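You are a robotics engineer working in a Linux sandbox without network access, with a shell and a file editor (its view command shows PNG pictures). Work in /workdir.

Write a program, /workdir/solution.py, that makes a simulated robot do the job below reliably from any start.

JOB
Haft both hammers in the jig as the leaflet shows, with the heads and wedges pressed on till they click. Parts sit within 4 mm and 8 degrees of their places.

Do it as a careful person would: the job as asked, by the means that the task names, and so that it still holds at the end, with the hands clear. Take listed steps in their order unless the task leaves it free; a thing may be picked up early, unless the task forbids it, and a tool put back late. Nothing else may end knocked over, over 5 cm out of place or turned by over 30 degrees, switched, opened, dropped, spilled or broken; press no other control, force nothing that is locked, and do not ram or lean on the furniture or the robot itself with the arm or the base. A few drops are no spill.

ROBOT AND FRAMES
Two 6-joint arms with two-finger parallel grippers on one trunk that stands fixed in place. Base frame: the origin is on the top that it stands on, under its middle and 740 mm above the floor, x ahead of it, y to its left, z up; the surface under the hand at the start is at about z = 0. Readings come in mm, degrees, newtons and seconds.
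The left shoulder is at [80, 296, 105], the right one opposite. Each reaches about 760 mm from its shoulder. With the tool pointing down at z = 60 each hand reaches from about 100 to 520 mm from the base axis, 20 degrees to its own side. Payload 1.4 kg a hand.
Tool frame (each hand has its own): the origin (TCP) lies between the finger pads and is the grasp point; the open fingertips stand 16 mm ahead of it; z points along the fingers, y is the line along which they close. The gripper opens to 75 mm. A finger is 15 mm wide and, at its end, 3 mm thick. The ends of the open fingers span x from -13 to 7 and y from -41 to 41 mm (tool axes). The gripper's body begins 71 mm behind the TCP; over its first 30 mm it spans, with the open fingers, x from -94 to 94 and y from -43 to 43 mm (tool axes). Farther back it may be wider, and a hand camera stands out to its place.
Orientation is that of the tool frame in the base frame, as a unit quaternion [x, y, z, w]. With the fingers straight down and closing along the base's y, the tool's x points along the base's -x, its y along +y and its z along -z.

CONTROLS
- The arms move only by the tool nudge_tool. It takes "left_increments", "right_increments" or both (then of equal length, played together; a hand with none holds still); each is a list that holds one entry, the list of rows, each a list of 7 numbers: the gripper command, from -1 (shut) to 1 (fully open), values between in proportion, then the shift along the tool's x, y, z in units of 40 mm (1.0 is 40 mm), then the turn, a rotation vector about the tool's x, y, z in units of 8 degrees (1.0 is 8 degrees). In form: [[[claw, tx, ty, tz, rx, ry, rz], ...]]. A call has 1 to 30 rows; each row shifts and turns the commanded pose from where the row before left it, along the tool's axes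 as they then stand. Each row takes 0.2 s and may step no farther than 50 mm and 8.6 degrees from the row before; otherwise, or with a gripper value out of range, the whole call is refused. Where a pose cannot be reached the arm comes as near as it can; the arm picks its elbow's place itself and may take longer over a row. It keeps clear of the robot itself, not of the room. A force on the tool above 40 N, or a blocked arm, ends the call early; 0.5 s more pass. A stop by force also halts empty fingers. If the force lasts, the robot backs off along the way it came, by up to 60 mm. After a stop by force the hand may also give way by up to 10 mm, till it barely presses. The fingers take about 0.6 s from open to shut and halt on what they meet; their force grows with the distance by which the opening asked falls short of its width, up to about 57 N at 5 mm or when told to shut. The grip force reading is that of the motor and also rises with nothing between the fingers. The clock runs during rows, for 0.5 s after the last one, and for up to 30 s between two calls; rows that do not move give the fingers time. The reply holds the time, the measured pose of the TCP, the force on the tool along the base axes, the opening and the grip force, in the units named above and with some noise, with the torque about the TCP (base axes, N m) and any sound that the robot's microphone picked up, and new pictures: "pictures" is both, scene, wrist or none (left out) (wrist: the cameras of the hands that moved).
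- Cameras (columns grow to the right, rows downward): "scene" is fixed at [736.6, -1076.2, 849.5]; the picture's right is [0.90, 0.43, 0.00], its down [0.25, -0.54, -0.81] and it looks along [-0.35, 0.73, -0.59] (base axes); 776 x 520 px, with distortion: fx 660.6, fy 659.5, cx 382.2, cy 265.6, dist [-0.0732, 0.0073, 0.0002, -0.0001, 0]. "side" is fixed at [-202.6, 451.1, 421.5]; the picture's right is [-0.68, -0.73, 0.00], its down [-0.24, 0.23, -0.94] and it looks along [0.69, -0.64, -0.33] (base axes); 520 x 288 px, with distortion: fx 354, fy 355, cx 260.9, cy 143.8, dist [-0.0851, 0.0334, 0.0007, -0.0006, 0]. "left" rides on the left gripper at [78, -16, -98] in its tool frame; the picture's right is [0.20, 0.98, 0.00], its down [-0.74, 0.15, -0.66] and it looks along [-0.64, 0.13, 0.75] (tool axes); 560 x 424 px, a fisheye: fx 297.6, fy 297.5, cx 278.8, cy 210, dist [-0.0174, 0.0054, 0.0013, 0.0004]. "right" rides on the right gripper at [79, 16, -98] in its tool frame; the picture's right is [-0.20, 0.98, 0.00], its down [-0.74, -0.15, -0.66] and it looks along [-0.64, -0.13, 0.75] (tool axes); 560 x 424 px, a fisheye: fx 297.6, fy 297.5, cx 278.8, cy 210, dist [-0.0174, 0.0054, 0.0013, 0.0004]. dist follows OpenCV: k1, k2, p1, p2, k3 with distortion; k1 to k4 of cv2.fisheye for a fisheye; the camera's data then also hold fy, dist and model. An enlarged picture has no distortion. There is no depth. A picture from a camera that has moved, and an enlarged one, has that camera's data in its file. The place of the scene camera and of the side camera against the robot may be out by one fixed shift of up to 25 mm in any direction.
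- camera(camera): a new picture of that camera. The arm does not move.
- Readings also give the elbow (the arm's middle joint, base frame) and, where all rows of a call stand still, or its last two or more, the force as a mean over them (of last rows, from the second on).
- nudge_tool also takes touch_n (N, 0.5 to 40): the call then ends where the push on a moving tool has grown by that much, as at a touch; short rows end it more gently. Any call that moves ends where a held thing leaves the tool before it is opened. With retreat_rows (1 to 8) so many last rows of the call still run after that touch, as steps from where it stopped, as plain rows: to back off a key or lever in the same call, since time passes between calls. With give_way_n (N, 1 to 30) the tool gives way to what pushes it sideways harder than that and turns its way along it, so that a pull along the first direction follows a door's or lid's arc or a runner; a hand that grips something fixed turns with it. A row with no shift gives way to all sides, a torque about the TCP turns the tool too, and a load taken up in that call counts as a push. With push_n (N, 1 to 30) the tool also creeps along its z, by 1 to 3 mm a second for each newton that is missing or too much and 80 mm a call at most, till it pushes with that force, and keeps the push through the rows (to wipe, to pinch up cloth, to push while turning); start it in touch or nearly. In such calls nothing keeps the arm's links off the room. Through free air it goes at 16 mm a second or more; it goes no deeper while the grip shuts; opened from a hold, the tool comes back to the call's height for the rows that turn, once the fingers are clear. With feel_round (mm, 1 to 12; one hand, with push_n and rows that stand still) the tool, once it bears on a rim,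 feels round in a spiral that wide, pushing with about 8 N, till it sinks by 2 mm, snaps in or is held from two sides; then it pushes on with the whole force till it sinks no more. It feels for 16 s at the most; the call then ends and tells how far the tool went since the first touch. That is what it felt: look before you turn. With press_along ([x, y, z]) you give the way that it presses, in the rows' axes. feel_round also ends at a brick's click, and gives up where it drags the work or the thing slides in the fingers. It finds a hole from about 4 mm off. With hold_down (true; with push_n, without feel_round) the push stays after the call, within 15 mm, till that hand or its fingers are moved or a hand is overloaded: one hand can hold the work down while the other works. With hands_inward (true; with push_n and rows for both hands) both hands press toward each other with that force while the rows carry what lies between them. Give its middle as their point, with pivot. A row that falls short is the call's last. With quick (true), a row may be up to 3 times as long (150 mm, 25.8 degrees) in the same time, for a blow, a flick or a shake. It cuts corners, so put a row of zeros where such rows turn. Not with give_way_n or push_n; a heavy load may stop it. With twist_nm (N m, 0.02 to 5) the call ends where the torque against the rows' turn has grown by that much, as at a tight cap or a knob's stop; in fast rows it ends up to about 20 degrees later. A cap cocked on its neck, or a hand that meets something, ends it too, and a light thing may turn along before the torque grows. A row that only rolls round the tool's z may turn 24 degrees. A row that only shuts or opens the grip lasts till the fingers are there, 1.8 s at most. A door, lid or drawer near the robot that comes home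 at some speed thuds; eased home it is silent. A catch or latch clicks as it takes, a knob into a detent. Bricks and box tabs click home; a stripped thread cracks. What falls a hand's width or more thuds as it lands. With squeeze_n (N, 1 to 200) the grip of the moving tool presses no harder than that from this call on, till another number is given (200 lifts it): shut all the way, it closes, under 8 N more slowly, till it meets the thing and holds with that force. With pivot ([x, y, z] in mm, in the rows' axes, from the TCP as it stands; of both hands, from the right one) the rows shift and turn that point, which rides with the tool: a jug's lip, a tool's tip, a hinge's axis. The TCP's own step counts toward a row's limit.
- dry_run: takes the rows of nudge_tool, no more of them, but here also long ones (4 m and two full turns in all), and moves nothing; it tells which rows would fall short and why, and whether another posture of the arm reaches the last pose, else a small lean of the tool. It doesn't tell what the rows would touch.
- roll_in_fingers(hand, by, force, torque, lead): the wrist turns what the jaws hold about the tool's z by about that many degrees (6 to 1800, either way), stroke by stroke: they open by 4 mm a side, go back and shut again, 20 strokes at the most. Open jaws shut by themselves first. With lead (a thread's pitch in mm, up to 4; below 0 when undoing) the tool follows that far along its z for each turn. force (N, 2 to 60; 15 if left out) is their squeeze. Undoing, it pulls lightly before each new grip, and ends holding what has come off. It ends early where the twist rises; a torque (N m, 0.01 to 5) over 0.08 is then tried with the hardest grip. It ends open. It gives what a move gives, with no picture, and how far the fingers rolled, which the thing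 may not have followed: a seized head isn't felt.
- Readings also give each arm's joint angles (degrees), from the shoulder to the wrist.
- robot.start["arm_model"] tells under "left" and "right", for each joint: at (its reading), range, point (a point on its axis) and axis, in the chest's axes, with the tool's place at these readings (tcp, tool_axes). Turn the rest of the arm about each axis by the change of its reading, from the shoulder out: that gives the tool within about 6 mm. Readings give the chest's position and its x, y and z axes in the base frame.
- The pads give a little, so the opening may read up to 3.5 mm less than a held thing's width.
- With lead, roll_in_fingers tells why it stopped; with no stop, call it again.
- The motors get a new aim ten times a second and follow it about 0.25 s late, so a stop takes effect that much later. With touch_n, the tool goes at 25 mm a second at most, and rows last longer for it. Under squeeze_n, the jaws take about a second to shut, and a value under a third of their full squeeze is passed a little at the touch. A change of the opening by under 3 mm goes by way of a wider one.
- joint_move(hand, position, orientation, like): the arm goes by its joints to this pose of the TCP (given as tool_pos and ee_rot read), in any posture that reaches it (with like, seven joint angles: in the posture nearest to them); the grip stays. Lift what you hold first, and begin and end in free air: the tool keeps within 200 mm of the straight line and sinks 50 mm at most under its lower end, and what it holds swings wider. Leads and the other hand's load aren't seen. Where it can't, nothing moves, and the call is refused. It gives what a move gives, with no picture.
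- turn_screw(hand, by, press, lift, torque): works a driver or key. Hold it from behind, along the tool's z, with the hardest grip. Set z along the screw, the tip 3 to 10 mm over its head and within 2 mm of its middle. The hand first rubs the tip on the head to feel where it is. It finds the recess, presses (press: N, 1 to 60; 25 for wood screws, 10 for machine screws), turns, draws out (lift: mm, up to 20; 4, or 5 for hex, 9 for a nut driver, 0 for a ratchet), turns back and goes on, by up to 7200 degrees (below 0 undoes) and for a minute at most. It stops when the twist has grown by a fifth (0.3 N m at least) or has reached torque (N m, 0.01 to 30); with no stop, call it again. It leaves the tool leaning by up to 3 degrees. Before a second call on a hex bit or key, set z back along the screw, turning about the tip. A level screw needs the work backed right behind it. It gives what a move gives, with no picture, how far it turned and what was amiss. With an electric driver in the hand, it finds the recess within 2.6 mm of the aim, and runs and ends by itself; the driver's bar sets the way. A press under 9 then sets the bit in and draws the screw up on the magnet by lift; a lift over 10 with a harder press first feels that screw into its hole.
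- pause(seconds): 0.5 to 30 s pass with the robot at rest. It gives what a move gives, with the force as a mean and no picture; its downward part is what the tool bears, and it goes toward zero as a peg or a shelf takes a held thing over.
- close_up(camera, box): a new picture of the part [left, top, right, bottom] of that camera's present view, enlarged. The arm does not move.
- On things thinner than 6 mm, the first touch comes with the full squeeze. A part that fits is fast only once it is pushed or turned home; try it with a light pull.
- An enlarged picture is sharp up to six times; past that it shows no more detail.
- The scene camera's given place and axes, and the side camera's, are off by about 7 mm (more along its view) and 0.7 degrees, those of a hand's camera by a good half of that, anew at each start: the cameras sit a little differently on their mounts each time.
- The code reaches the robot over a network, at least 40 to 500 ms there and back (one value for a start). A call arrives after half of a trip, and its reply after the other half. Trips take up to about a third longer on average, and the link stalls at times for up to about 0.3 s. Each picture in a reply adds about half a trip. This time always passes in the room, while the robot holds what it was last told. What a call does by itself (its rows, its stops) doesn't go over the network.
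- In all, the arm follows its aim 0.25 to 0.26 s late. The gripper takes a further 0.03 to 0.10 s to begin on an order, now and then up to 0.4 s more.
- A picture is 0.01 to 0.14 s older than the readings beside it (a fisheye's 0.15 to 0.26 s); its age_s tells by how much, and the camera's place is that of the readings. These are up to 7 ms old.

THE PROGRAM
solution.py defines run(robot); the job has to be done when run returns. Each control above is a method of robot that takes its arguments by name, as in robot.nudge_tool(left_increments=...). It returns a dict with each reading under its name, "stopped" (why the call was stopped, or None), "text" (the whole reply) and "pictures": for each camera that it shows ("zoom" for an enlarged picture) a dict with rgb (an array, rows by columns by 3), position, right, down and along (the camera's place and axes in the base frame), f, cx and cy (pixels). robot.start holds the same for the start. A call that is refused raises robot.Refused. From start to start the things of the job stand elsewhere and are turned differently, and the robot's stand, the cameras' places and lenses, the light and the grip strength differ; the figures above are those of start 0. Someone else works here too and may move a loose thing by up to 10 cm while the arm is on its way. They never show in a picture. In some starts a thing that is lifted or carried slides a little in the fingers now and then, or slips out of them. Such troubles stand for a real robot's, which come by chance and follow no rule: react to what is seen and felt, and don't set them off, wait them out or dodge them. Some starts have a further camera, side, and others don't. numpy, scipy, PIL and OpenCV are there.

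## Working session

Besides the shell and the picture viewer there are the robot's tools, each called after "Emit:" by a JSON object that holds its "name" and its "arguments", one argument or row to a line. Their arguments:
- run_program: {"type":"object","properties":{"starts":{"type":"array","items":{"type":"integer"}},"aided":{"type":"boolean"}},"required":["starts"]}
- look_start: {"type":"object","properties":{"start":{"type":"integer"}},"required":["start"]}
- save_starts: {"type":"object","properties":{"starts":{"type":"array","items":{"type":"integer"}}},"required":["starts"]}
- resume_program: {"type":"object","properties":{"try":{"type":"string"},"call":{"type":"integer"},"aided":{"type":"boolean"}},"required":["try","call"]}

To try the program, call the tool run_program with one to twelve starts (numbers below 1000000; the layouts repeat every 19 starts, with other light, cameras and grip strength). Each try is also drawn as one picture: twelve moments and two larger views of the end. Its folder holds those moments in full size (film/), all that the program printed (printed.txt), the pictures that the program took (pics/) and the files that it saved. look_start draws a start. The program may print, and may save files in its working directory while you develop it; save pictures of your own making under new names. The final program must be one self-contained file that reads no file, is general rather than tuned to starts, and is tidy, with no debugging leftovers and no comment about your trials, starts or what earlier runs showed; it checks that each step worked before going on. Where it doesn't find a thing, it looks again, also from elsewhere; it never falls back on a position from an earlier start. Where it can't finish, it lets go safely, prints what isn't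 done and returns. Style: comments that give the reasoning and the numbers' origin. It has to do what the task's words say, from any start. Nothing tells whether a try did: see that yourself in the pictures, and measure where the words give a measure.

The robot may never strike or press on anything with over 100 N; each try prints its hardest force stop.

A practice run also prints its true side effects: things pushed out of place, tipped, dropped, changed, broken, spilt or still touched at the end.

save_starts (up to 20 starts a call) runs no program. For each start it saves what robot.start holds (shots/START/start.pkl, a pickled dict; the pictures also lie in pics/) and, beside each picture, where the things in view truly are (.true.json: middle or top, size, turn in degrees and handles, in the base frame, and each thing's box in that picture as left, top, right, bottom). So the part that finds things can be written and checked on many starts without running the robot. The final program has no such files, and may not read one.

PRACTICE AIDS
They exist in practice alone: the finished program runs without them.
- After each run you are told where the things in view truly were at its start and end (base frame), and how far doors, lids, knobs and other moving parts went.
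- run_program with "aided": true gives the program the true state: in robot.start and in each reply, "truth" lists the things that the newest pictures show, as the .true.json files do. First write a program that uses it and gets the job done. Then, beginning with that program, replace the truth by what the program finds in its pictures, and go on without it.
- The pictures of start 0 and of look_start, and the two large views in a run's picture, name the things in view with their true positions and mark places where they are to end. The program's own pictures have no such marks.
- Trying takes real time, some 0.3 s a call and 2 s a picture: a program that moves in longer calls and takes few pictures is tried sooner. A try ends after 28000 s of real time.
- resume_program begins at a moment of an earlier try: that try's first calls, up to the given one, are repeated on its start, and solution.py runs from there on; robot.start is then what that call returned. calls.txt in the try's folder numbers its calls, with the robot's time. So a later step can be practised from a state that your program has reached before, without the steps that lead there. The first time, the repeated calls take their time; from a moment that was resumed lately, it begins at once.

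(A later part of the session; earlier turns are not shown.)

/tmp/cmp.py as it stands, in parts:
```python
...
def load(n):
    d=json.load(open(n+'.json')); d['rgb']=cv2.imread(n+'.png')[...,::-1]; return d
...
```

```bash
cd /workdir && cat src/90_job.py
```

```text
# ---------------------------------------------------------------------------
# The job
# ---------------------------------------------------------------------------

class Job(Hands):
    def __init__(self, robot):
        super().__init__(robot)
        self.done, self.rack_was = [], None
        self.to_rack = None     # while a wedge is on its way back to the rack: how it is to stand there

    def seat(self, name):
        """The pose at which a part is home. A head takes the jig's direction, as its eye lets
        it turn a little on the tenon. A wedge has less play, so it goes halfway to that."""
        hammer, jig = HAMMER_OF[name], self.bench.place("jig")
        if name == hammer.shaft:
            return jig @ shift(hammer.socket, 0, SOCKET_FLOOR)
        if name == hammer.wedge and self.to_rack is not None:
            return self.bench.pocket(name) @ self.to_rack
        top = self.bench.place(hammer.shaft) @ shift(z=hammer.length)
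        if name == hammer.head:
            return pose(apply(top, (0, 0, -hammer.head_height / 2)), jig[:3, :3])
        return top @ shift(z=-SLOT_DEPTH) @ turn(z=gap(top, jig)[5] / 2)

    def miss(self, name):
        return gap(self.seat(name), self.bench.place(name))

    def is_in(self, name):
        """Whether a part is at least started into its place."""
        miss = self.miss(name)
        return norm(miss[:2]) < 6 and -STROKES[name] < miss[2] < STROKES[name] - 1

    def leading_point(self, name):
        return np.array([0, 0, SHAPES[name].corners[:, 2].min()])

    def over(self, name, height):
        """The tool pose that holds a part so high above where it first touches."""
        return raised(self.seat(name), STROKES[name] + height) @ inv(self.belief[name])

    def enter(self, name, beside, size, within, elevation):
        """Starts the held part into its place among the things beside it, to within so many
        mm. The last 2 mm and the first few inside are left to one joint, which the others
        cannot spoil. If it still catches on the rim, the helper looks from elsewhere and ever
        wider rings of places are tried, out to the 2 mm or so by which sight may misjudge depth."""
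        arm, tip = self.arm, self.leading_point(name)

        def mouth():
            return apply(raised(self.seat(name), STROKES[name]), tip)

        def look():
            seen = self.watch([*beside, name], mouth() + 8 * UP, size)
            if beside[0] not in seen:
                raise Trouble(f"the {beside[0]} is not where it was")
            return apply(self.belief[name], tip)

        self.go(arm, self.over(name, 25))
        for azimuth, ring, places in ((0, 0, 1), (40, 1.5, 6), (-40, 3, 6), (0, 5, 10)):
            self.look_at(self.side_eye, mouth(), azimuth, elevation, 280,
                         past=[other for other in self.bench.things if other not in (name, *beside)])
            for height in (12, 4):
                look()
                arm.straight(self.over(name, height), 10, rest=2)
            for aside in [(0, 0), *within * oval(ring, ring, places)]:
                point = look()
                q = arm.solve(shift(*aside) @ self.over(name, 0))[0]
                down = arm.plumb(q, point)
                arm.settle(arm.tool(q - 2 * down), point, (within, within, 1.0, 1.5, 1.5, 2), 8)
                arm.follow([arm.goal + down * depth for depth in (2, 4, 6, 8, 9)], 10, rest=1)
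                if mouth()[2] - apply(arm.tool(), point)[2] > 3.5:
                    return
                arm.goal = arm.q
                arm.follow([arm.q - 4 * down], 10, rest=1)
            arm.straight(self.over(name, 25))
            self.belief.loosen(name, spread([1.5, 0.3, 1.5, 1, 1, 1], self.belief[name]))
        raise Trouble(f"the {name} did not go in")

    def lower(self, name, stride):
        """Lowers the held part toward its seat and turns it true, each stride from where the
        last one has left it, so that no strain builds up."""
        arm, tip, short = self.arm, self.leading_point(name), np.inf
        while True:
            T = self.seat(name)
            off = apply(self.bench.place(name), tip) - apply(T, tip)
            if short - off[2] < 1 or off[2] < 1.5 and short < np.inf:
                return
            arm.goal, short = arm.q, off[2]
            arm.straight(shift(*off - min(stride, short) * UP) @ T @ inv(self.belief[name]), 6)

    def press(self, name, q, point, most=32, way=-UP):
        """From the joint angles q, presses with a point of the tool, harder and harder, till the
        part clicks or the arm can do no more."""
        arm = self.arm
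        arm.goal, arm.lead, most = q, np.zeros(6), min(most, arm.might(q, way, point))
        with contextlib.suppress(Trouble):
            for force in [*range(4, most, 4), most]:
                if name not in self.bench.clicked:
                    arm.follow([q], 14, force * unit(way), point, rest=1)
        arm.follow([arm.q], 14, rest=2)

    def release(self, name):
        """Lets go of a part in its place and draws the hand back."""
        bench, arm = self.bench, self.arm
        self.let_go(gape(name))
        bench.put(name, lambda: self.seat(name), spread([0.5, 0.5, 3, 1, 1, 4]))
        if self.to_rack is not None:
            self.to_rack = None
            bench.racked.add(name)
            bench.place_wedges()
        arm.straight(raised(arm.tool(), HOVER) if "wedge" in name else arm.tool() @ shift(z=-HOVER))

    def sits(self, name):
        """Of the 4 mm and 8 degrees allowed, some are kept for the error of measuring; fewer
        if a part has been set anew and is still no better."""
        miss, (mm, degrees) = self.miss(name), (2.5, 5) if self.attempt < 3 else (3.3, 7)
        return norm(miss[:3]) < mm and norm(miss[3:]) < degrees

    def measure(self, name, beside, size):
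        """Looks how a part sits in its place."""
        top = apply(self.seat(name), (0, 0, SHAPES[name].corners[:, 2].max() - size / 4))
        if name not in self.watch([*beside, name], top, size):
            self.look_at(self.eye, top, 0, 25, 170)
            if name not in self.watch([*beside, name], top, size):
                raise Trouble(f"the {name} is not seen in its place")

    def check(self, name):
        """Judges a part as it has been measured. A wedge that has clicked is fast as it is."""
        clicked, miss = name in self.bench.clicked, self.miss(name)
        if not (clicked or "shaft" in name or self.attempt >= 3 and miss[2] < 0.7):
            raise Trouble(f"the {name} has not clicked")
        if not (self.sits(name) or clicked and "wedge" in name):
            raise Trouble(f"the {name} sits {norm(miss[:3]):.1f} mm and {norm(miss[3:]):.1f} degrees off")

    def see_slot(self, name):
        """An oval's outline tells little of how it has rolled between the pads; the slot in its top
        tells it well. Over the jig, the top is too high for the helper, so it is leant toward it."""
        if not self.is_in(name):
            T, space, (along, ahead) = self.over(name, 25), Space(self.bench, self.arm), self.seat(name)[:3, :2].T
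            axis = ahead * np.sign(along @ (self.helper.foot - T[:3, 3]))
            leant = best_of([(back / 30 - lean / 5,
                              shift(*T[:3, 3] - back * ahead) @ turn(*lean * axis) @ shift(*-T[:3, 3]) @ T)
                             for lean in (45, 30, 15) for back in (0, 40)], lambda T: space.slack([T], 15))
            self.go(self.arm, T if leant is None else leant)
        top = apply(self.bench.place(name), (0, 0, HAMMER_OF[name].length - 8))
        self.look_at(self.side_eye, top, 0, 30, 190)
        self.watch([name], top, 25, [self.side_eye])

    def stand_shaft(self, name):
        bench, arm, hammer = self.bench, self.arm, HAMMER_OF[name]

        def grasp_at(height, tilt):
            return tip_at(shift(0, hammer.butt[1] / 2 - 3.5, height) @ FORWARD, tilt)

        width, seat, standing = hammer.butt[0] - 1.5, self.seat(name), self.is_in(name)
        if bench.place(name)[2, 1] > 0.5:
            bench.put(name, lambda: bench.place(name) @ turn(z=180), 0.0)
        to_take, at_jig = self.room_to_take(name, width), Space(bench, arm, opening=width + gape(name), without=[name])

        def slack(grasp):
            way = [seat @ turn(z=roll) @ grasp @ shift(z=-back)
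                   for roll in (-ROLL, ROLL) for back in (0, HOVER / 2, HOVER)]
            return at_jig.slack([raised(seat @ grasp, STROKES[name] + 25), *way], 3)

        # A low grasp with the tool nose down lets the hand's camera see the butt.
        grasps = [(abs(tilt - 15) / 4 + abs(height - 85) / 10, grasp_at(height, tilt))
                  for tilt in range(-25, 36, 5) for height in range(85, 165, 10)]
        grasp = best_of(grasps, slack)
        if grasp is None:
            raise Trouble("the jig is out of reach")
        if standing:
            self.seize(name, grasp, width, -(seat @ grasp)[:3, 2])
            self.see_slot(name)
        else:
            direct = best_of(grasps, lambda grasp: min(to_take(bench.place(name) @ grasp), slack(grasp)))
            if direct is None:      # it lies too far out, or the wrong way round
                self.move(name, [(abs(tilt) / 8 + abs(height - 115) / 10, grasp_at(height, tilt) @ turn(z=flip))
                                 for tilt in range(-40, 41, 10) for height in range(55, 170, 20) for flip in (0, 180)],
                          width, lambda T: to_take(T @ grasp))
            self.take(name, grasp if direct is None else direct, width)
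            self.see_slot(name)
            self.enter(name, ["jig"], 45, 0.6, 28)
        self.lower(name, 12)
        self.release(name)
        self.watch([name], apply(seat, (0, 0, 150)), 150)
        top = apply(seat, (0, 0, hammer.length - 8))        # along the slot, where the shade in it does not mislead
        self.look_at(self.eye, top, heading(seat[:3, 1]) - heading(top - arm.foot), 30, 150)
        self.measure(name, [], 25)
        self.check(name)

    def lay_ready(self, name, grasp):
        """Gets a head to lie on its side, the one that is to face the leaflet, where the hand
        can take it by a grasp. From any other side it is toppled there."""
        bench, hammer = self.bench, HAMMER_OF[name]
        to_take = self.room_to_take(name, hammer.head_height)
        for _ in range(3):      # a hand-over and two quarter rolls at the most
            roll = heading(bench.place(name)[2, [2, 1]])
            side = 90 * round(roll / 90)
            if abs(roll - side) > 35:
                raise Awkward(f"the {name} stands on an edge")
            if side == -90 and to_take(bench.place(name) @ grasp) >= 0:
                return
            topple = {-90: 0, 0: -1, 90: -1}.get(side, 1)
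            after = wrap(side + 90 * topple)
            grasps = [(abs(pitch) / 6 + abs(roll) / 2, turn(x=-side) @ turn(z=yaw) @ tip_at(
                shift(-4 + pitch / 6, 0, 9.5 - hammer.head_height / 2 + abs(roll) / 6) @ DOWN @ turn(x=roll), pitch))
                      for yaw in (0, 180) for pitch in range(-45, 36, 5) for roll in (0, -8, 8, -16, 16, -24, 24)]
            width = hammer.head_height if side % 180 else hammer.head_width
            with contextlib.suppress(Awkward):
                self.move(name, grasps, width, lambda T: to_take(T @ grasp) if after == -90 else 10, after, topple)
                if after == -90:
                    return
                continue
            # Where both arms reach, there may be room only to hand it over as it lies.
            self.move(name, grasps, width, lambda T: max(to_take(T @ hold) for cost, hold in grasps if cost < 4), side)
        raise Awkward(f"there is no room to turn the {name}")

    def mount_head(self, name):
        """The wrist cannot point down at the height of the shafts' tops, so a head has to come
        in a level hand, held by its eye faces. For that it is taken as it lies on its side."""
        bench, hammer = self.bench, HAMMER_OF[name]
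        grasp = tip_at(shift(-27, hammer.head_width / 2 - 3.5) @ turn(x=-90))
        if self.is_in(name):
            self.seize(name, grasp, hammer.head_height, -self.seat(name)[:3, 1])
        else:
            self.lay_ready(name, grasp)
            self.take(name, grasp, hammer.head_height)
            self.enter(name, [hammer.shaft], 55, 0.4, -6)
        self.lower(name, 8)
        self.press(name, self.arm.q, self.belief[name][:3, 3], 8)
        self.release(name)
        self.belief.loosen(hammer.shaft, spread([0.3, 0.3, 0.3, 0.5, 0.5, 3]))
        if name not in bench.clicked:
            self.drive_home(name)
        self.measure(name, [hammer.shaft], 70)
        if name not in bench.clicked and self.miss(name)[2] < 2:
            self.seize(name, grasp, hammer.head_height, -self.seat(name)[:3, 1])
            self.pull(name)
            self.measure(name, [hammer.shaft], 70)
        self.check(name)

    def pull(self, name):
        """Lifts a head that has gone all the way down without a click. If the shaft comes with
        it, it is fast after all. If not, it has turned over in a fall, which does not show."""
        bench, arm, shaft = self.bench, self.arm, HAMMER_OF[name].shaft
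        home, neck = arm.tool(), apply(self.seat(name), (0, 0, 10))
        arm.straight(self.over(name, 10), 6, rest=2)
        self.belief.loosen(shaft, spread([1, 1, 25, 1, 1, 3]))
        seen = self.watch([shaft], neck, 70)
        fast = self.miss(shaft)[2] > 15
        bench.put(shaft, lambda: self.seat(shaft), spread([0.5, 0.5, 0.3, 0.5, 0.5, 4]))
        if seen and not fast:
            bench.put(name, lambda: self.belief[name] @ turn(x=180), 0.0)
            raise Trouble(f"the {name} is upside down")
        if fast:
            bench.clicked.add(name)
        arm.straight(home, 6)
        self.release(name)

    def drive_home(self, name):
        """A tight head takes some 20 N, more than a level hand can give. So the fingertips press
        from above, on either side of the eye, where the tenon does not come through. Pushing
        a little away from the robot as well eases the wrist."""
        arm, hammer, tips = self.arm, HAMMER_OF[name], np.array([6, 0, 16.0])
        opening = 0.85 * hammer.butt[0]
        space = Space(self.bench, arm, [name, hammer.shaft], opening)

        def on_top(hold, height=0):
            return raised(self.seat(name) @ hold, hammer.head_height / 2 + height)

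        holds = [(abs(yaw) / 10, turn(z=90 + yaw) @ tip_at(DOWN, tilt))
                 for yaw in range(-30, 31, 10) for tilt in range(-60, -24, 5)]
        hold = best_of([(cost - arm.might(arm.solve(on_top(hold))[0], -UP, tips), hold) for cost, hold in holds],
                       lambda hold: space.slack([on_top(hold), on_top(hold, 35)]))
        if hold is None:
            raise Trouble(f"the top of the {name} is out of reach")
        arm.opening = opening
        self.go(arm, on_top(hold, 35))
        if name not in self.watch([hammer.shaft, name], self.seat(name)[:3, 3], 65) or not self.is_in(name):
            raise Trouble(f"the {name} is not seen on its shaft")
        arm.straight(on_top(hold, 15), 10, rest=2)
        arm.settle(on_top(hold, 14), tips, (1, 1, 2, 2, 2, 2), 3)
        arm.straight(on_top(hold), 8)
        q, ahead = arm.goal, unit(on_top(hold)[:3, 2] * [1, 1, 0])
        for lean in (0, 0.15, 0.15):
            self.press(name, q, tips, way=lean * ahead - UP)
        arm.straight(on_top(hold, HOVER))
        self.belief.loosen(name, spread([0.3, 0.3, 4, 0.5, 0.5, 3]))
        self.belief.loosen(hammer.shaft, spread([0.3, 0.3, 0.3, 0.5, 0.5, 3]))

    def shift_rack(self, then):
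        """Slides the rack to the nearest place T where then(T, space) leaves a good slack."""
        bench, rack = self.bench, self.bench.place("rack")
        self.answer_for_rack()
        space = Space(bench, self.arm, ["table"], 13 + gape("wedge"), without=["rack", *bench.racked])
        self.slide_rack([(np.hypot(x, y) / 20 + abs(yaw) / 15, shift(x, y) @ rack @ turn(z=yaw))
                         for x in range(-160, 161, 20) for y in range(-160, 161, 20) for yaw in (0, -20, 20)],
                        lambda T: then(T, space))

    def make_room(self, name):
        """Takes the rack away from a thing that it hems in."""
        place = self.bench.place(name)[:2, 3]
        if norm(self.bench.place("rack")[:2, 3] - place) > 100:
            raise Lost(f"the {name} is out of reach")
        self.bench.travel(self.helper, FOLDED)
        self.shift_rack(lambda T, space: norm(T[:2, 3] - place) - 120)

    def rack_wedge(self, name):
        """A fallen wedge can only be pinched by its edges, and a hand that holds it so cannot
        reach the slot. It is stood in the rack again. Standing it up turns the hand by a right
        angle, which the table allows only from about half of that, one way or the other."""
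        bench, arm, width = self.bench, self.arm, np.ptp(SHAPES[name].corners[:, 1])

        def pinch(tilt, yaw, at=WEDGE_LENGTH - 7):      # with the fingertips on the table
            return shift(2.3, 0, at) @ turn(y=-90) @ turn(z=yaw) @ tip_at(DOWN, tilt)

        def to_stand(option, rack, space):
            T = rack @ shift(HAMMER_OF[name].slot, 0, RACK_FLOOR) @ option[1] @ option[0]
            return space.slack([T, raised(T, HOVER)], 1)

        def possible(options):
            space = Space(bench, arm, ["rack"], width + gape(name), without=[name])
            return [(cost, option) for cost, option in options if to_stand(option, bench.place("rack"), space) >= 0]

        def best_option():
            to_take = self.room_to_take(name, width)
            return best_of(options, lambda option: to_take(bench.place(name) @ option[0]))

        if not arm.held:
            if abs(bench.place(name)[2, 0]) < 0.95:
                raise Awkward(f"the {name} does not lie flat")
            options = [(0, (pinch(*way), turn(z=flip)))
                       for way in ((-42, 180), (-45, 180), (30, 0), (32, 0)) for flip in (0, 180)]
            if not possible(options):
                self.shift_rack(lambda T, space: max(to_stand(option, T, space) for _, option in options) - 2)
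            options = possible(options)
            if not best_option():
                to_take = self.room_to_take(name, width)
                self.move(name, [(abs(tilt) / 8, pinch(tilt, yaw, WEDGE_LENGTH / 2))
                                 for tilt in range(-40, 31, 10) for yaw in (0, 180)],
                          width, lambda T: max([to_take(T @ option[0]) for _, option in options], default=-1))
            option = best_option()
            if not option:
                raise Trouble(f"the {name} cannot be taken as it lies")
            self.to_rack = option[1]
            self.take(name, option[0], width)
        if not self.is_in(name):
            self.enter(name, ["rack"], 45, 0.7, 30)
        self.lower(name, 6)
        self.release(name)

    def set_wedge(self, name):
        """A wedge is taken by its flat faces, with the tool already tilted as far as it has to
        be up at the head. Where the rack stands too near the arm's foot for that, it is moved."""
        bench, arm, hammer = self.bench, self.arm, HAMMER_OF[name]
        if self.to_rack is not None or not (arm.held or name in bench.racked or self.is_in(name)):
            self.rack_wedge(name)
        seat, at_jig = self.seat(name), Space(bench, arm, [hammer.head, hammer.shaft], 4 + gape(name), without=[name])
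        grasps = [(abs(tilt + 45) / 4, turn(z=90) @ tip_at(shift(z=WEDGE_LENGTH - 10) @ DOWN, tilt))
                  for tilt in range(-60, -24, 5)]
        grasps = [(cost, grasp) for cost, grasp in grasps
                  if at_jig.slack([seat @ grasp, raised(seat @ grasp, HOVER)]) > 0
                  and arm.might(arm.solve(seat @ grasp)[0], -UP, (0, 0, 10)) >= 15]
        if not grasps:
            raise Trouble("the jig is out of reach")
        options = [(cost, (turn(z=flip), grasp)) for cost, grasp in grasps for flip in (0, 180)]

        def best_option():
            to_take = self.room_to_take(name, 4)
            return best_of(options, lambda option: to_take(bench.place(name) @ option[0] @ option[1]))

        def from_rack(rack, space):
            return min(max(space.slack([T, raised(T, hover(name))]) for T in (
                rack @ shift(HAMMER_OF[wedge].slot, 0, RACK_FLOOR) @ flip @ grasp for _, (flip, grasp) in options))
                for wedge in bench.racked) - 6

        if self.is_in(name) and not arm.held:
            self.seize(name, min(grasps, key=lambda pair: pair[0])[1], 4)
        elif not arm.held:
            option = best_option() or self.shift_rack(from_rack) or best_option()
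            if not option:
                raise Trouble(f"the {name} is out of reach")
            bench.put(name, lambda: bench.place(name) @ option[0], 0.0)
            self.take(name, option[1], 4)
        if not self.is_in(name):
            self.enter(name, [hammer.head, hammer.shaft], 35, 0.7, 25)
        self.lower(name, 6)
        self.press(name, arm.q, self.belief[name][:3, 3])
        self.release(name)
        self.measure(name, [hammer.head, hammer.shaft], 40)
        self.check(name)

    def return_rack(self, _):
        self.slide_rack([(np.hypot(x, y) / 2, shift(x, y) @ self.rack_was) for x in (-15, 0, 15) for y in (-15, 0, 15)])

    def free_hand(self):
        """After a mishap: leaves what is held in a safe place and gets the hand clear. Only a
        wedge stays in the hand, since it is hard to pick up from the table."""
        arm = self.arm
        with contextlib.suppress(Trouble):
            arm.follow([arm.q], rest=2)     # tells whether the load is still there
        if arm.held in STROKES and self.is_in(arm.held):
            self.release(arm.held)
        elif arm.held and "wedge" not in arm.held:
            self.put_aside()
        elif not arm.held and arm.opening == 0:     # the jaws may have caught something all the same
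            self.let_go(10)
        space = Space(self.bench, arm)
        if space.clearance(arm.q) < 15:
            ways = [raised(arm.tool() @ shift(z=-back), up) for back, up in ((0, 30), (30, 0), (20, 20), (0, 0))]
            with contextlib.suppress(Trouble):
                arm.straight(max(ways[:1 if arm.held else None], key=lambda T: space.slack([T])), 10)
        self.work_with(self.main)

    def stays(self, name, cameras):
        """Whether one of some cameras sees the jig or the rack about where it was."""
        before = self.bench.place(name)
        middle = apply(before, SHAPES[name].middle)
        for camera in cameras:
            if camera is self.scene or self.look_at(camera, middle, 0, 45, 330):
                camera.shoot(around(middle, SHAPES[name].radius + 20))
                if camera.see(name, [on_table(name, before, 5, 3)], 0.7):
                    return True
        return False

    def check_jig(self):
        """If the jig has been moved, finds it again. The parts in it have gone with it."""
        bench, things = self.bench, self.bench.things[:]
        if not self.stays("jig", [self.scene] * self.scene_is_true + [self.side_eye]):
            for arm in bench.arms:
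                bench.travel(arm, FOLDED)
            bench.forget(["jig", *self.done])
            try:
                self.spot_jig()
            finally:
                bench.things = things
        for name in self.done:
            bench.put(name, lambda: self.seat(name), spread([0.4, 0.4, 0.3, 0.4, 0.4, 4]))

    def find_rack(self):
        """Finds the rack again. Till it is found, it counts as standing where it stood."""
        bench, things = self.bench, self.bench.things[:]
        bench.forget(bench.racked)
        try:
            self.find(["rack"], bench.place("rack")[:3, 3])
        finally:
            bench.things = things

    def answer_for_rack(self):
        """The rack may have been pushed, or is about to be. It is to end where it stood before."""
        self.rack_was = self.bench.place("rack") if self.rack_was is None else self.rack_was

    def is_at(self, name, place):
        """Looks whether a part is at place(), or a little higher. The rim of an empty slot looks
        like the top of a wedge that is sunk into it."""
        top = apply(place(), (0, 0, SHAPES[name].corners[:, 2].max()))
        self.bench.put(name, lambda: raised(place(), 3), spread([0.7, 0.7, 4, 3, 3, 4]))
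        self.look_at(self.eye, top, 0, 25, 200)
        seen = self.watch([name], top, min(1.5 * SHAPES[name].radius, 60), least=0.75 if "wedge" in name else 0.6)
        return name in seen and gap(place(), self.bench.place(name))[2] > -3

    def locate(self, name):
        """Finds out where a part has got to: into its place, into the rack or onto the table."""
        bench, last = self.bench, self.bench.place(name)

        def is_near(place):
            off = (last - place())[:3, 3]
            return norm(off[:2]) < 30 and off[2] > -15 and abs(last[2, 2]) > 0.7

        self.to_rack = None
        if is_near(lambda: self.seat(name)) and self.is_at(name, lambda: self.seat(name)):
            return
        if "wedge" in name:
            at_rack = is_near(lambda: bench.pocket(name))
            bench.forget([name])
            self.find_rack()
            if at_rack and self.is_at(name, lambda: bench.pocket(name)):
                bench.racked.add(name)
                return
            bench.racked.discard(name)
        self.find([name], last[:3, 3])
        if "head" in name and bench.place(name)[2, 1:3] @ last[2, 1:3] < -0.5:     # likely, the same side is still up
            bench.put(name, lambda: bench.place(name) @ turn(x=180), 0.0)

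    def recover(self, name, trouble):
        """Gets ready for another attempt: what has gone wrong may have moved more than the part."""
        bench = self.bench
        self.free_hand()
        self.check_jig()
        if name == "rack" or self.arm.held:
            if name == "rack" or self.to_rack is not None:
                self.find_rack()
            return
        last = bench.place(name)
        self.locate(name)
        if "wedge" not in name:
            self.answer_for_rack()
            with contextlib.suppress(Lost):
                if not self.stays("rack", [self.eye]):
                    self.find_rack()
        if isinstance(trouble, Awkward) and norm(gap(last, bench.place(name))[:3]) < 20:
            if not self.sweep(name):
                self.make_room(name)
            self.locate(name)

    def insist(self, step, name):
        """Tries a step till it has worked. A part may slip several times running, so only one that
        two searches have not found is given up early."""
        troubles = []
        for self.attempt in range(20):
            try:
                if troubles:
                    self.recover(name, troubles[-1])
                self.bench.travel(self.helper, FOLDED)
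                self.bench.listen_for = name
                return step(name)
            except (Trouble, np.linalg.LinAlgError) as trouble:
                print(f"Trouble with the {name}: {trouble}.")
                troubles.append(trouble)
                if sum(isinstance(trouble, Lost) for trouble in troubles) == 2:
                    break
        raise Trouble(f"the {name} could not be put in its place")

    def do(self):
        """The leaflet's order: both shafts, both heads, both wedges. The hammer farther from
        the helper comes first each time, so that the other does not block its view."""
        self.find_jig()
        self.find(["rack"] + [name for hammer in HAMMERS for name in (hammer.shaft, hammer.head)])
        hammers = sorted(HAMMERS, key=lambda hammer: -norm(self.seat(hammer.shaft)[:3, 3] - self.helper.foot))
        for k, step in enumerate((self.stand_shaft, self.mount_head, self.set_wedge)):
            for hammer in hammers:
                self.insist(step, hammer[k])
                self.done.append(hammer[k])
        for hammer in hammers:      # pressing the wedge may have turned a hammer in its socket
            if abs(self.miss(hammer.head)[5]) > 6:
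                self.insist(self.mount_head, hammer.head)

    def clear_up(self):
        self.free_hand()
        if self.arm.held:
            self.put_aside()
            self.free_hand()
        if self.rack_was is not None:       # half of the 5 cm and 30 degrees allowed
            off = gap(self.rack_was, self.bench.place("rack"))
            if norm(off[:3]) > 25 or norm(off[3:]) > 15:
                self.insist(self.return_rack, "rack")

    def withdraw(self):
        for _ in range(3):
            with contextlib.suppress(Trouble):
                self.free_hand()
                for arm in (self.helper, self.arm):
                    self.bench.travel(arm, FOLDED)
                return
        raise Trouble("the hands could not be drawn back")


def run(robot):
    job = Job(robot)
    for part in (job.do, job.clear_up, job.withdraw):
        try:
            part()
        except (Trouble, np.linalg.LinAlgError) as trouble:
            print(f"Stopped: {trouble}.")
    left = [name for name in STROKES if name not in job.done]
    print(f"Not done: {', '.join(left)}." if left else "Both hammers are hafted.")
```

```bash
cd /workdir && cat > /tmp/lf.py <<'EOF'
import json,glob,numpy as np
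for s in range(19):
    things={}
    for f in glob.glob(f'shots/{s}/pics/*.true.json')+glob.glob(f'shots/{s}/*.true.json'):
        d=json.load(open(f))
        items=d if isinstance(d,list) else d.get('things',d)
        for t in items: things[t['name']]=t
    if s==0: print(things['leaflet'], things['hafting jig'])
    if 'leaflet' not in things or 'hafting jig' not in things: print(s,'missing'); continue
    L,J=things['leaflet'],things['hafting jig']
    key=[k for k in L if k in('middle','top','position','centre')][0]
    print(s,{k:v for k,v in L.items() if k not in('name','box')},{k:v for k,v in J.items() if k not in('name','box','size')})
EOF
python3 /tmp/lf.py
```

```text
{'name': 'leaflet', 'centre': [572.0, 61.0, 133.0], 'size': [420.0, 193.0, 265.0], 'yaw': -45.0, 'tilt': 0, 'foot_top_z': [0.0, 265.0], 'box': [15, 154, 284, 511]} {'name': 'hafting jig', 'centre': [402.0, -135.0, 37.0], 'size': [224.0, 104.0, 74.0], 'yaw': -45.0, 'tilt': 0, 'foot_top_z': [0.0, 74.0], 'box': [-53, 72, 41, 275]}
0 {'centre': [572.0, 61.0, 133.0], 'size': [420.0, 193.0, 265.0], 'yaw': -45.0, 'tilt': 0, 'foot_top_z': [0.0, 265.0]} {'centre': [402.0, -135.0, 37.0], 'yaw': -45.0, 'tilt': 0, 'foot_top_z': [0.0, 74.0]}
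1 {'centre': [539.0, -87.0, 133.0], 'size': [420.0, 193.0, 265.0], 'yaw': -135.0, 'tilt': 0, 'foot_top_z': [0.0, 265.0]} {'centre': [360.0, 93.0, 37.0], 'yaw': -135.0, 'tilt': 0, 'foot_top_z': [0.0, 74.0]}
2 {'centre': [511.0, 44.0, 133.0], 'size': [420.0, 193.0, 265.0], 'yaw': -45.0, 'tilt': 0, 'foot_top_z': [0.0, 265.0]} {'centre': [332.0, -135.0, 37.0], 'yaw': -45.0, 'tilt': 0, 'foot_top_z': [0.0, 74.0]}
3 {'centre': [594.0, 42.0, 133.0], 'size': [420.0, 193.0, 265.0], 'yaw': -45.0, 'tilt': 0, 'foot_top_z': [0.0, 265.0]} {'centre': [402.0, -135.0, 37.0], 'yaw': -45.0, 'tilt': 0, 'foot_top_z': [0.0, 74.0]}
4 {'centre': [483.0, -81.0, 133.0], 'size': [420.0, 193.0, 265.0], 'yaw': -135.0, 'tilt': 0, 'foot_top_z': [0.0, 265.0]} {'centre': [360.0, 163.0, 37.0], 'yaw': -135.0, 'tilt': 0, 'foot_top_z': [0.0, 74.0]}
5 {'centre': [582.0, 44.0, 133.0], 'size': [420.0, 193.0, 265.0], 'yaw': -45.0, 'tilt': 0, 'foot_top_z': [0.0, 265.0]} {'centre': [402.0, -135.0, 37.0], 'yaw': -45.0, 'tilt': 0, 'foot_top_z': [0.0, 74.0]}
6 {'centre': [551.0, -80.0, 133.0], 'size': [420.0, 193.0, 265.0], 'yaw': -135.0, 'tilt': 0, 'foot_top_z': [0.0, 265.0]} {'centre': [360.0, 93.0, 37.0], 'yaw': -135.0, 'tilt': 0, 'foot_top_z': [0.0, 74.0]}
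7 {'centre': [540.0, -89.0, 133.0], 'size': [420.0, 193.0, 265.0], 'yaw': -134.0, 'tilt': 0, 'foot_top_z': [0.0, 265.0]} {'centre': [360.0, 93.0, 37.0], 'yaw': -135.0, 'tilt': 0, 'foot_top_z': [0.0, 74.0]}
8 {'centre': [586.0, 49.0, 133.0], 'size': [420.0, 193.0, 265.0], 'yaw': -46.0, 'tilt': 0, 'foot_top_z': [0.0, 265.0]} {'centre': [402.0, -135.0, 37.0], 'yaw': -45.0, 'tilt': 0, 'foot_top_z': [0.0, 74.0]}
9 {'centre': [541.0, -95.0, 133.0], 'size': [420.0, 193.0, 265.0], 'yaw': -136.0, 'tilt': 0, 'foot_top_z': [0.0, 265.0]} {'centre': [360.0, 93.0, 37.0], 'yaw': -135.0, 'tilt': 0, 'foot_top_z': [0.0, 74.0]}
10 {'centre': [539.0, -16.0, 133.0], 'size': [420.0, 193.0, 265.0], 'yaw': -135.0, 'tilt': 0, 'foot_top_z': [0.0, 265.0]} {'centre': [360.0, 163.0, 37.0], 'yaw': -135.0, 'tilt': 0, 'foot_top_z': [0.0, 74.0]}
11 {'centre': [599.0, -234.0, 133.0], 'size': [420.0, 193.0, 265.0], 'yaw': -91.0, 'tilt': 0, 'foot_top_z': [0.0, 265.0]} {'centre': [339.0, -230.0, 37.0], 'yaw': -90.0, 'tilt': 0, 'foot_top_z': [0.0, 74.0]}
12 {'centre': [582.0, 44.0, 133.0], 'size': [420.0, 193.0, 265.0], 'yaw': -45.0, 'tilt': 0, 'foot_top_z': [0.0, 265.0]} {'centre': [402.0, -135.0, 37.0], 'yaw': -45.0, 'tilt': 0, 'foot_top_z': [0.0, 74.0]}
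13 {'centre': [575.0, -51.0, 133.0], 'size': [420.0, 193.0, 265.0], 'yaw': -135.0, 'tilt': 0, 'foot_top_z': [0.0, 265.0]} {'centre': [395.0, 128.0, 37.0], 'yaw': -135.0, 'tilt': 0, 'foot_top_z': [0.0, 74.0]}
14 {'centre': [592.0, -42.0, 133.0], 'size': [420.0, 193.0, 265.0], 'yaw': -136.0, 'tilt': 0, 'foot_top_z': [0.0, 265.0]} {'centre': [395.0, 128.0, 37.0], 'yaw': -135.0, 'tilt': 0, 'foot_top_z': [0.0, 74.0]}
15 {'centre': [582.0, 44.0, 133.0], 'size': [420.0, 193.0, 265.0], 'yaw': -45.0, 'tilt': 0, 'foot_top_z': [0.0, 265.0]} {'centre': [402.0, -135.0, 37.0], 'yaw': -45.0, 'tilt': 0, 'foot_top_z': [0.0, 74.0]}
16 {'centre': [536.0, -25.0, 133.0], 'size': [420.0, 193.0, 265.0], 'yaw': -134.0, 'tilt': 0, 'foot_top_z': [0.0, 265.0]} {'centre': [360.0, 163.0, 37.0], 'yaw': -135.0, 'tilt': 0, 'foot_top_z': [0.0, 74.0]}
17 {'centre': [575.0, -51.0, 133.0], 'size': [420.0, 193.0, 265.0], 'yaw': -135.0, 'tilt': 0, 'foot_top_z': [0.0, 265.0]} {'centre': [395.0, 128.0, 37.0], 'yaw': -135.0, 'tilt': 0, 'foot_top_z': [0.0, 74.0]}
18 {'centre': [590.0, 46.0, 133.0], 'size': [420.0, 193.0, 265.0], 'yaw': -45.0, 'tilt': 0, 'foot_top_z': [0.0, 265.0]} {'centre': [402.0, -135.0, 37.0], 'yaw': -45.0, 'tilt': 0, 'foot_top_z': [0.0, 74.0]}
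```

```bash
cd /workdir && wc -l runs/035_start131/calls.txt && sed -n '1,3p' runs/035_start131/calls.txt | cut -c1-250 && awk '{print}' runs/035_start131/calls.txt | cut -c1-140 | sed -n '215,300p'; ls runs/035_start131/pics | wc -l; ls runs/035_start131/pics | tail -5; ls runs/035_start131/film
```

```text
665 runs/035_start131/calls.txt
1 3.0 s nudge_tool
2 3.1 s camera
3 6.1 s nudge_tool
215 303.8 s nudge_tool
216 304.8 s nudge_tool
217 305.8 s nudge_tool
218 307.0 s nudge_tool
219 308.4 s nudge_tool
220 309.8 s nudge_tool
221 311.2 s nudge_tool
222 317.0 s nudge_tool
223 317.1 s close_up
224 317.7 s close_up
225 319.5 s nudge_tool
226 320.3 s nudge_tool
227 321.5 s nudge_tool
228 322.7 s nudge_tool
229 323.9 s nudge_tool
230 325.1 s nudge_tool
231 326.3 s nudge_tool
232 327.5 s nudge_tool
233 329.9 s nudge_tool
234 331.1 s nudge_tool
235 332.3 s nudge_tool
236 333.8 s nudge_tool
237 333.9 s close_up
238 334.4 s close_up
239 338.6 s nudge_tool
240 345.6 s nudge_tool
241 345.7 s close_up
242 347.7 s nudge_tool
243 349.3 s nudge_tool
244 350.1 s nudge_tool
245 350.9 s nudge_tool
246 351.7 s nudge_tool
247 352.5 s nudge_tool
248 353.9 s nudge_tool
249 356.9 s nudge_tool
250 357.0 s camera
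251 361.8 s nudge_tool
252 362.6 s joint_move
253 363.8 s nudge_tool
254 365.2 s nudge_tool
255 367.0 s nudge_tool
256 367.1 s close_up
257 369.5 s nudge_tool
258 369.6 s camera
259 369.7 s close_up
260 375.2 s nudge_tool
261 375.3 s close_up
262 380.4 s nudge_tool
263 380.4 s close_up
264 382.5 s nudge_tool
265 384.1 s nudge_tool
266 384.9 s nudge_tool
267 385.8 s nudge_tool
268 387.2 s nudge_tool
269 389.8 s nudge_tool
270 389.9 s camera
271 393.2 s nudge_tool
272 393.4 s camera
273 395.5 s nudge_tool
274 396.3 s nudge_tool
275 397.7 s nudge_tool
276 400.5 s nudge_tool
277 407.4 s nudge_tool
278 407.4 s close_up
279 409.6 s nudge_tool
280 411.2 s nudge_tool
281 412.1 s nudge_tool
282 413.5 s nudge_tool
283 416.1 s nudge_tool
284 416.2 s camera
285 424.0 s nudge_tool
286 426.0 s nudge_tool
287 429.2 s nudge_tool
288 429.3 s close_up
289 429.9 s close_up
290 431.6 s nudge_tool
291 431.6 s close_up
292 431.9 s close_up
293 433.5 s nudge_tool
294 433.6 s close_up
295 433.9 s close_up
296 434.8 s nudge_tool
297 435.6 s nudge_tool
298 437.5 s nudge_tool
299 438.7 s nudge_tool
300 438.8 s close_up
558
713_zoom.png
714_zoom.json
714_zoom.png
715_zoom.json
715_zoom.png
00_0s.png
01_57s.png
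02_109s.png
03_155s.png
04_256s.png
05_395s.png
06_609s.png
07_748s.png
08_829s.png
09_932s.png
10_1039s.png
11_1110s.png
```

```bash
cd /workdir && cat src/30_vision.py | head -120; cat src/20_solids.py | head -96
```

```text
# ---------------------------------------------------------------------------
# Pictures, and fitting outlines to them
# ---------------------------------------------------------------------------

def soft(x):
    return 1 / (1 + np.exp(-np.clip(x, -30, 30)))


def tints(rgb):
    """Log red over green, log green over blue and log brightness. The first two
    do not change with shadow; the offset of 8 tames the grain in dark pixels."""
    rgb = rgb + np.float32(8)
    return np.stack([np.log(rgb[..., 0] / rgb[..., 1]), np.log(rgb[..., 1] / rgb[..., 2]),
                     np.log(rgb @ np.float32([0.3, 0.5, 0.2]))], -1)


class View:
    """A picture with its camera. Colours are taken relative to the green mat, which
    cancels the light and the camera's cast. Where the mat's tints aren't known yet,
    it is the least red of the large bright areas."""

    def __init__(self, picture, mat=None):
        self.rgb = cv2.GaussianBlur(np.asarray(picture["rgb"], np.float32), (0, 0), 0.7)
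        self.size = np.array(self.rgb.shape[1::-1])
        axes = np.array([picture["right"], picture["down"], picture["along"]], float).T
        self.told = pose(picture["position"], Rotation.from_matrix(axes).as_matrix())
        self.f = np.array([picture["f"], picture.get("fy", picture["f"])], float)
        self.centre = np.array([picture["cx"], picture["cy"]], float)
        self.model, self.dist = picture.get("model"), np.array(picture.get("dist", np.zeros(5)), float)
        every = tints(cv2.resize(self.rgb, None, fx=0.25, fy=0.25, interpolation=cv2.INTER_AREA)).reshape(-1, 3)
        if mat is None:
            bright = every[every[:, 2] > np.percentile(every[:, 2], 85) - 0.75]
            mat = np.median(bright[np.abs(bright[:, 0] - np.percentile(bright[:, 0], 12)) < 0.04], axis=0)
        green = every[(norm(every[:, :2] - mat[:2]) < 0.07) & (every[:, 2] > mat[2] - 0.9)]
        self.mat = mat if len(green) < 0.1 * len(every) else np.append(mat[:2], np.percentile(green[:, 2], 65))

    def project(self, points):
        """Pixels of points given in the camera's frame."""
        xy, z, k = points[..., :2], points[..., 2:], self.dist
        if self.model == "fisheye":
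            r = np.maximum(norm(xy)[..., None], 1e-9)
            t = np.arctan2(r, z)
            return self.centre + self.f * xy / r * t * np.polyval([k[3], k[2], k[1], k[0], 1], t * t)
        xy = np.where(z > 1, xy / np.maximum(z, 1), 1e3)
        r2 = np.minimum((xy * xy).sum(-1, keepdims=True), 1.5)
        return self.centre + self.f * xy * (1 + k[0] * r2 + k[1] * r2 * r2)

    def covers(self, pixels, border=3):
        inside = ((pixels >= border) & (pixels <= self.size - 1 - border)).all(-1)
        return inside & (norm(pixels - self.centre) < 305) if self.model == "fisheye" else inside

    def colours(self, pixels):
        flat = np.float32(pixels).reshape(-1, 2)
        rows = np.resize(flat, (-(-len(flat) // 512), 512, 2))
        rgb = cv2.remap(self.rgb, rows, None, cv2.INTER_LINEAR, borderMode=cv2.BORDER_REPLICATE)
        return rgb.reshape(-1, 3)[:len(flat)].reshape(*pixels.shape[:-1], 3)

    def likeness(self, rgb):
        """How much colours look like wood, steel and a hole, 0 to 1. Against the mat, greys read
        about +0.27 red and -0.2 yellow, the woods over +0.5 red; the blackened steel is
        under half as bright even on its lit side."""
        red, yellow, light = np.moveaxis(tints(rgb) - self.mat, -1, 0)
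        wood = soft((red + 0.5 * yellow - 0.38) / 0.05)
        not_green = soft((red - yellow - 0.17) / 0.04)
        steel = (1 - wood) * np.maximum(not_green * soft((-0.3 - light) / 0.08), soft((-1.0 - light) / 0.08))
        return np.stack([wood, steel, soft(-light / 0.4)], -1)

    def mask(self, material):
        """How much each pixel looks like a material. A small shiny thing may have any colour,
        but stands out from its surroundings."""
        if material != SHINY:
            return self.likeness(self.rgb)[..., material]
        ground = cv2.medianBlur(np.uint8(self.rgb), 31)
        return soft((norm((tints(self.rgb) - tints(ground)) * [1, 1, 0.5]) - 0.15) / 0.03)


class Edges:
    """What a picture shows across the outline that a solid would have at the pose T (in
    the camera's frame): for each bit of the outline, how strong a fitting edge is at each
    pixel's distance along its normal, up to reach. Screens are what may stand in the way:
    (solid, its pose in the camera's frame, a margin)."""

    def __init__(self, view, solid, T, reach, screens, most=260):
        eye = inv(T)[:3, 3]
        chosen, normals = solid.outline(eye)
        points = solid.points[chosen]
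        pixels = view.project(apply(T, points))
        keep = np.flatnonzero(view.covers(pixels))
        cell = 3.0      # pixels: edges nearer than this to each other would tell the same twice
        while True:
            cells = np.floor(pixels[keep] / cell) @ [1, 4096] + 0.1 * solid.material[chosen[keep]]
            keep = keep[np.unique(cells, return_index=True)[1]]
            if len(keep) <= most:
                break
            cell *= 1.4
        # Marks stay in view when they are flush with something. Black before black shows no edge,
        # so for steel the line of sight has to be clear beyond the outline as well.
        lifted = (points + 0.4 * normals + 0.8 * unit(eye - points)
                  + 2 * solid.left[chosen] * solid.is_mark[chosen, None])
        beyond = np.where(solid.material[chosen, None] == STEEL, eye + 2 * (points + normals - eye), lifted)
        for other, place, margin in [(solid, T, 0.0), *screens]:
            into = inv(place) @ T
            keep = keep[~other.hides(inv(place)[:3, 3], apply(into, lifted[keep]), margin, apply(into, beyond[keep]))]
        self.count, self.reach = len(keep), reach
        if not self.count:
            return
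        self.points, self.normals, self.pixels = points[keep], normals[keep], pixels[keep]
        self.material = solid.material[chosen[keep]]
        across = view.project(apply(T, self.points + 0.1 * self.normals)) - self.pixels
        self.scale = norm(across) / 0.1       # pixels per mm
        self.lever = np.c_[self.normals, np.radians(np.cross(self.points, self.normals))] * self.scale[:, None]
        across = unit(across)
        line = self.pixels[:, None] + np.arange(-reach - 2, reach + 3.0)[:, None] * across[:, None]
        aside = across[:, None, ::-1] * [1.2, -1.2]
        rgb = (view.colours(line - aside) + view.colours(line) + view.colours(line + aside)) / 3
        like = view.likeness(rgb)[np.arange(self.count), :, np.minimum(self.material, HOLE)]
        drop = np.clip(like[:, :-4] - like[:, 4:], 0, 1)
        fits = np.where(self.material[:, None] == HOLE, np.minimum(8 * drop, 1), 0.3 * like[:, :-4] + 0.7 * drop)


# ---------------------------------------------------------------------------
# Shapes of the things, for matching their outlines to pictures
# ---------------------------------------------------------------------------

WOOD, STEEL, HOLE, POLISH, SHINY, CUT = range(6)


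def oval(a, b, n=32):
    t = np.arange(n) * 2 * np.pi / n
    return np.stack([a * np.cos(t), b * np.sin(t)], 1)


def oblong(a, b, r=0.0):
    """A rectangle of half sides a and b with corners rounded to r."""
    t = np.radians([0, 22.5, 45, 67.5, 90] if r else [45])
    return np.vstack([np.stack([r * np.cos(t + k * np.pi / 2) + sx * (a - r),
                                r * np.sin(t + k * np.pi / 2) + sy * (b - r)], 1)
                      for k, (sx, sy) in enumerate([(1, 1), (-1, 1), (-1, -1), (1, -1)])])


def stack(sections, axis=2):
    """Rings of points from (place along the axis, outline) pairs."""
    rings = np.array([np.c_[outline, np.full(len(outline), at)] for at, outline in sections])
    return np.roll(rings, axis + 1, axis=2)


class Solid:
    """A body skinned over stacks of rings, with flat marks (rims of holes) on it.
    It keeps short bits of edge with the normals of the faces on their two sides,
    and the convex slices between the rings, which tell what it hides."""

    def __init__(self, bodies, marks=(), pitch=3.0, gloss=0.0):
        edges, self.slices, self.gloss = [], [], gloss
        for rings, material in bodies:
            ahead = np.roll(rings, -1, axis=1)
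            axis = unit(rings[-1].mean(0) - rings[0].mean(0))
            sides = unit(np.cross(ahead[1:] - rings[:-1], rings[1:] - ahead[:-1]))
            cap = np.broadcast_to(axis, sides[:1].shape)
            faces = np.concatenate([-cap, sides, cap])
            edges.append((rings, ahead, faces[:-1], faces[1:], material))
            edges.append((rings[:-1], rings[1:], np.roll(sides, 1, axis=1), sides, material))
            for low, high in zip(rings, rings[1:]):
                if np.ptp(np.r_[low, high] @ axis) > 0.05:
                    planes = ConvexHull(np.r_[low, high], qhull_options="QJ").equations
                    self.slices.append((planes[np.unique(planes.round(2), axis=0, return_index=True)[1]], material))
        for ring, normal, material in marks:
            face = np.broadcast_to(np.array(normal, float), ring.shape)
            ahead = np.roll(ring, -1, axis=0)
            outward = unit(np.cross(ahead - ring, face))
            outward *= np.sign(((ring - ring.mean(0)) * outward).sum(1))[:, None]
            edges.append((ring, ahead, face, 1e-3 * outward - face, -1 - material))
        rows = np.vstack([np.c_[np.hstack([np.reshape(v, (-1, 3)) for v in e[:4]]), np.full(np.size(e[0]) // 3, e[4])]
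                          for e in edges])
        length = norm(rows[:, 3:6] - rows[:, :3])
        rows, length = rows[length > 1e-3], length[length > 1e-3]
        count = np.ceil(length / pitch).astype(int)
        share = np.concatenate([(np.arange(n) + 0.5) / n for n in count])[:, None]
        rows = np.repeat(rows, count, axis=0)
        self.points = rows[:, :3] + share * (rows[:, 3:6] - rows[:, :3])
        self.along = unit(rows[:, 3:6] - rows[:, :3])
        self.left, self.right = rows[:, 6:9], rows[:, 9:12]
        self.is_mark = rows[:, 12] < 0
        self.material = np.where(self.is_mark, -1 - rows[:, 12], rows[:, 12]).astype(int)
        self.smooth = (self.left * self.right).sum(1) > np.cos(np.radians(28))
        self.corners = np.vstack([rings.reshape(-1, 3) for rings, _ in bodies])
        self.boxes = np.array([[rings.min((0, 1)), rings.max((0, 1))] for rings, _ in bodies])
        self.middle = (self.corners.min(0) + self.corners.max(0)) / 2
        self.radius = norm(self.corners - self.middle).max()

    def hides(self, eye, points, grow=0.0, beyond=None):
        """Which points lie behind or in this body, grown by some mm, as seen from the eye.
        For its black parts, the points beyond are tested instead, if there are any."""
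        hidden = np.zeros(len(points), bool)
        for planes, material in self.slices:
            room = grow - planes[:, :3] @ eye - planes[:, 3]
            rate = ((points if beyond is None or material != STEEL else beyond) - eye) @ planes[:, :3].T
            t = room / np.where(np.abs(rate) < 1e-9, 1e-9, rate)
            hidden |= np.where(rate < 0, t, 0).max(1) < np.minimum(np.where(rate >= 0, t, 1).min(1), 1)
        return hidden

    def outline(self, eye):
        """The bits of edge that bound the body or a mark as seen from the eye: their
        indices, and their outward normals at right angles to the line of sight. On shiny
        metal each face mirrors something else, so there all edges in view count. Glossy black
        steel ends where it is seen so flatly (gloss is the sine) that it mirrors what is behind."""
        rays = unit(self.points - eye)
        a, b = [(face * rays).sum(1) + self.gloss * (self.material == STEEL) for face in (self.left, self.right)]
        creases = (self.material == SHINY) & ~self.smooth & (np.maximum(a, b) < -0.1)
        chosen = np.flatnonzero(np.where(self.is_mark, a < -0.15, a * b < 0) | creases)
        rays, middle = rays[chosen], unit(self.left[chosen] + self.right[chosen])
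        normals = unit(np.cross(self.along[chosen], rays))
        normals *= np.copysign(1, (normals * middle).sum(1))[:, None]
        rounded = unit(middle - rays * (middle * rays).sum(1)[:, None])
        return chosen, np.where(self.smooth[chosen, None], rounded, normals)
```

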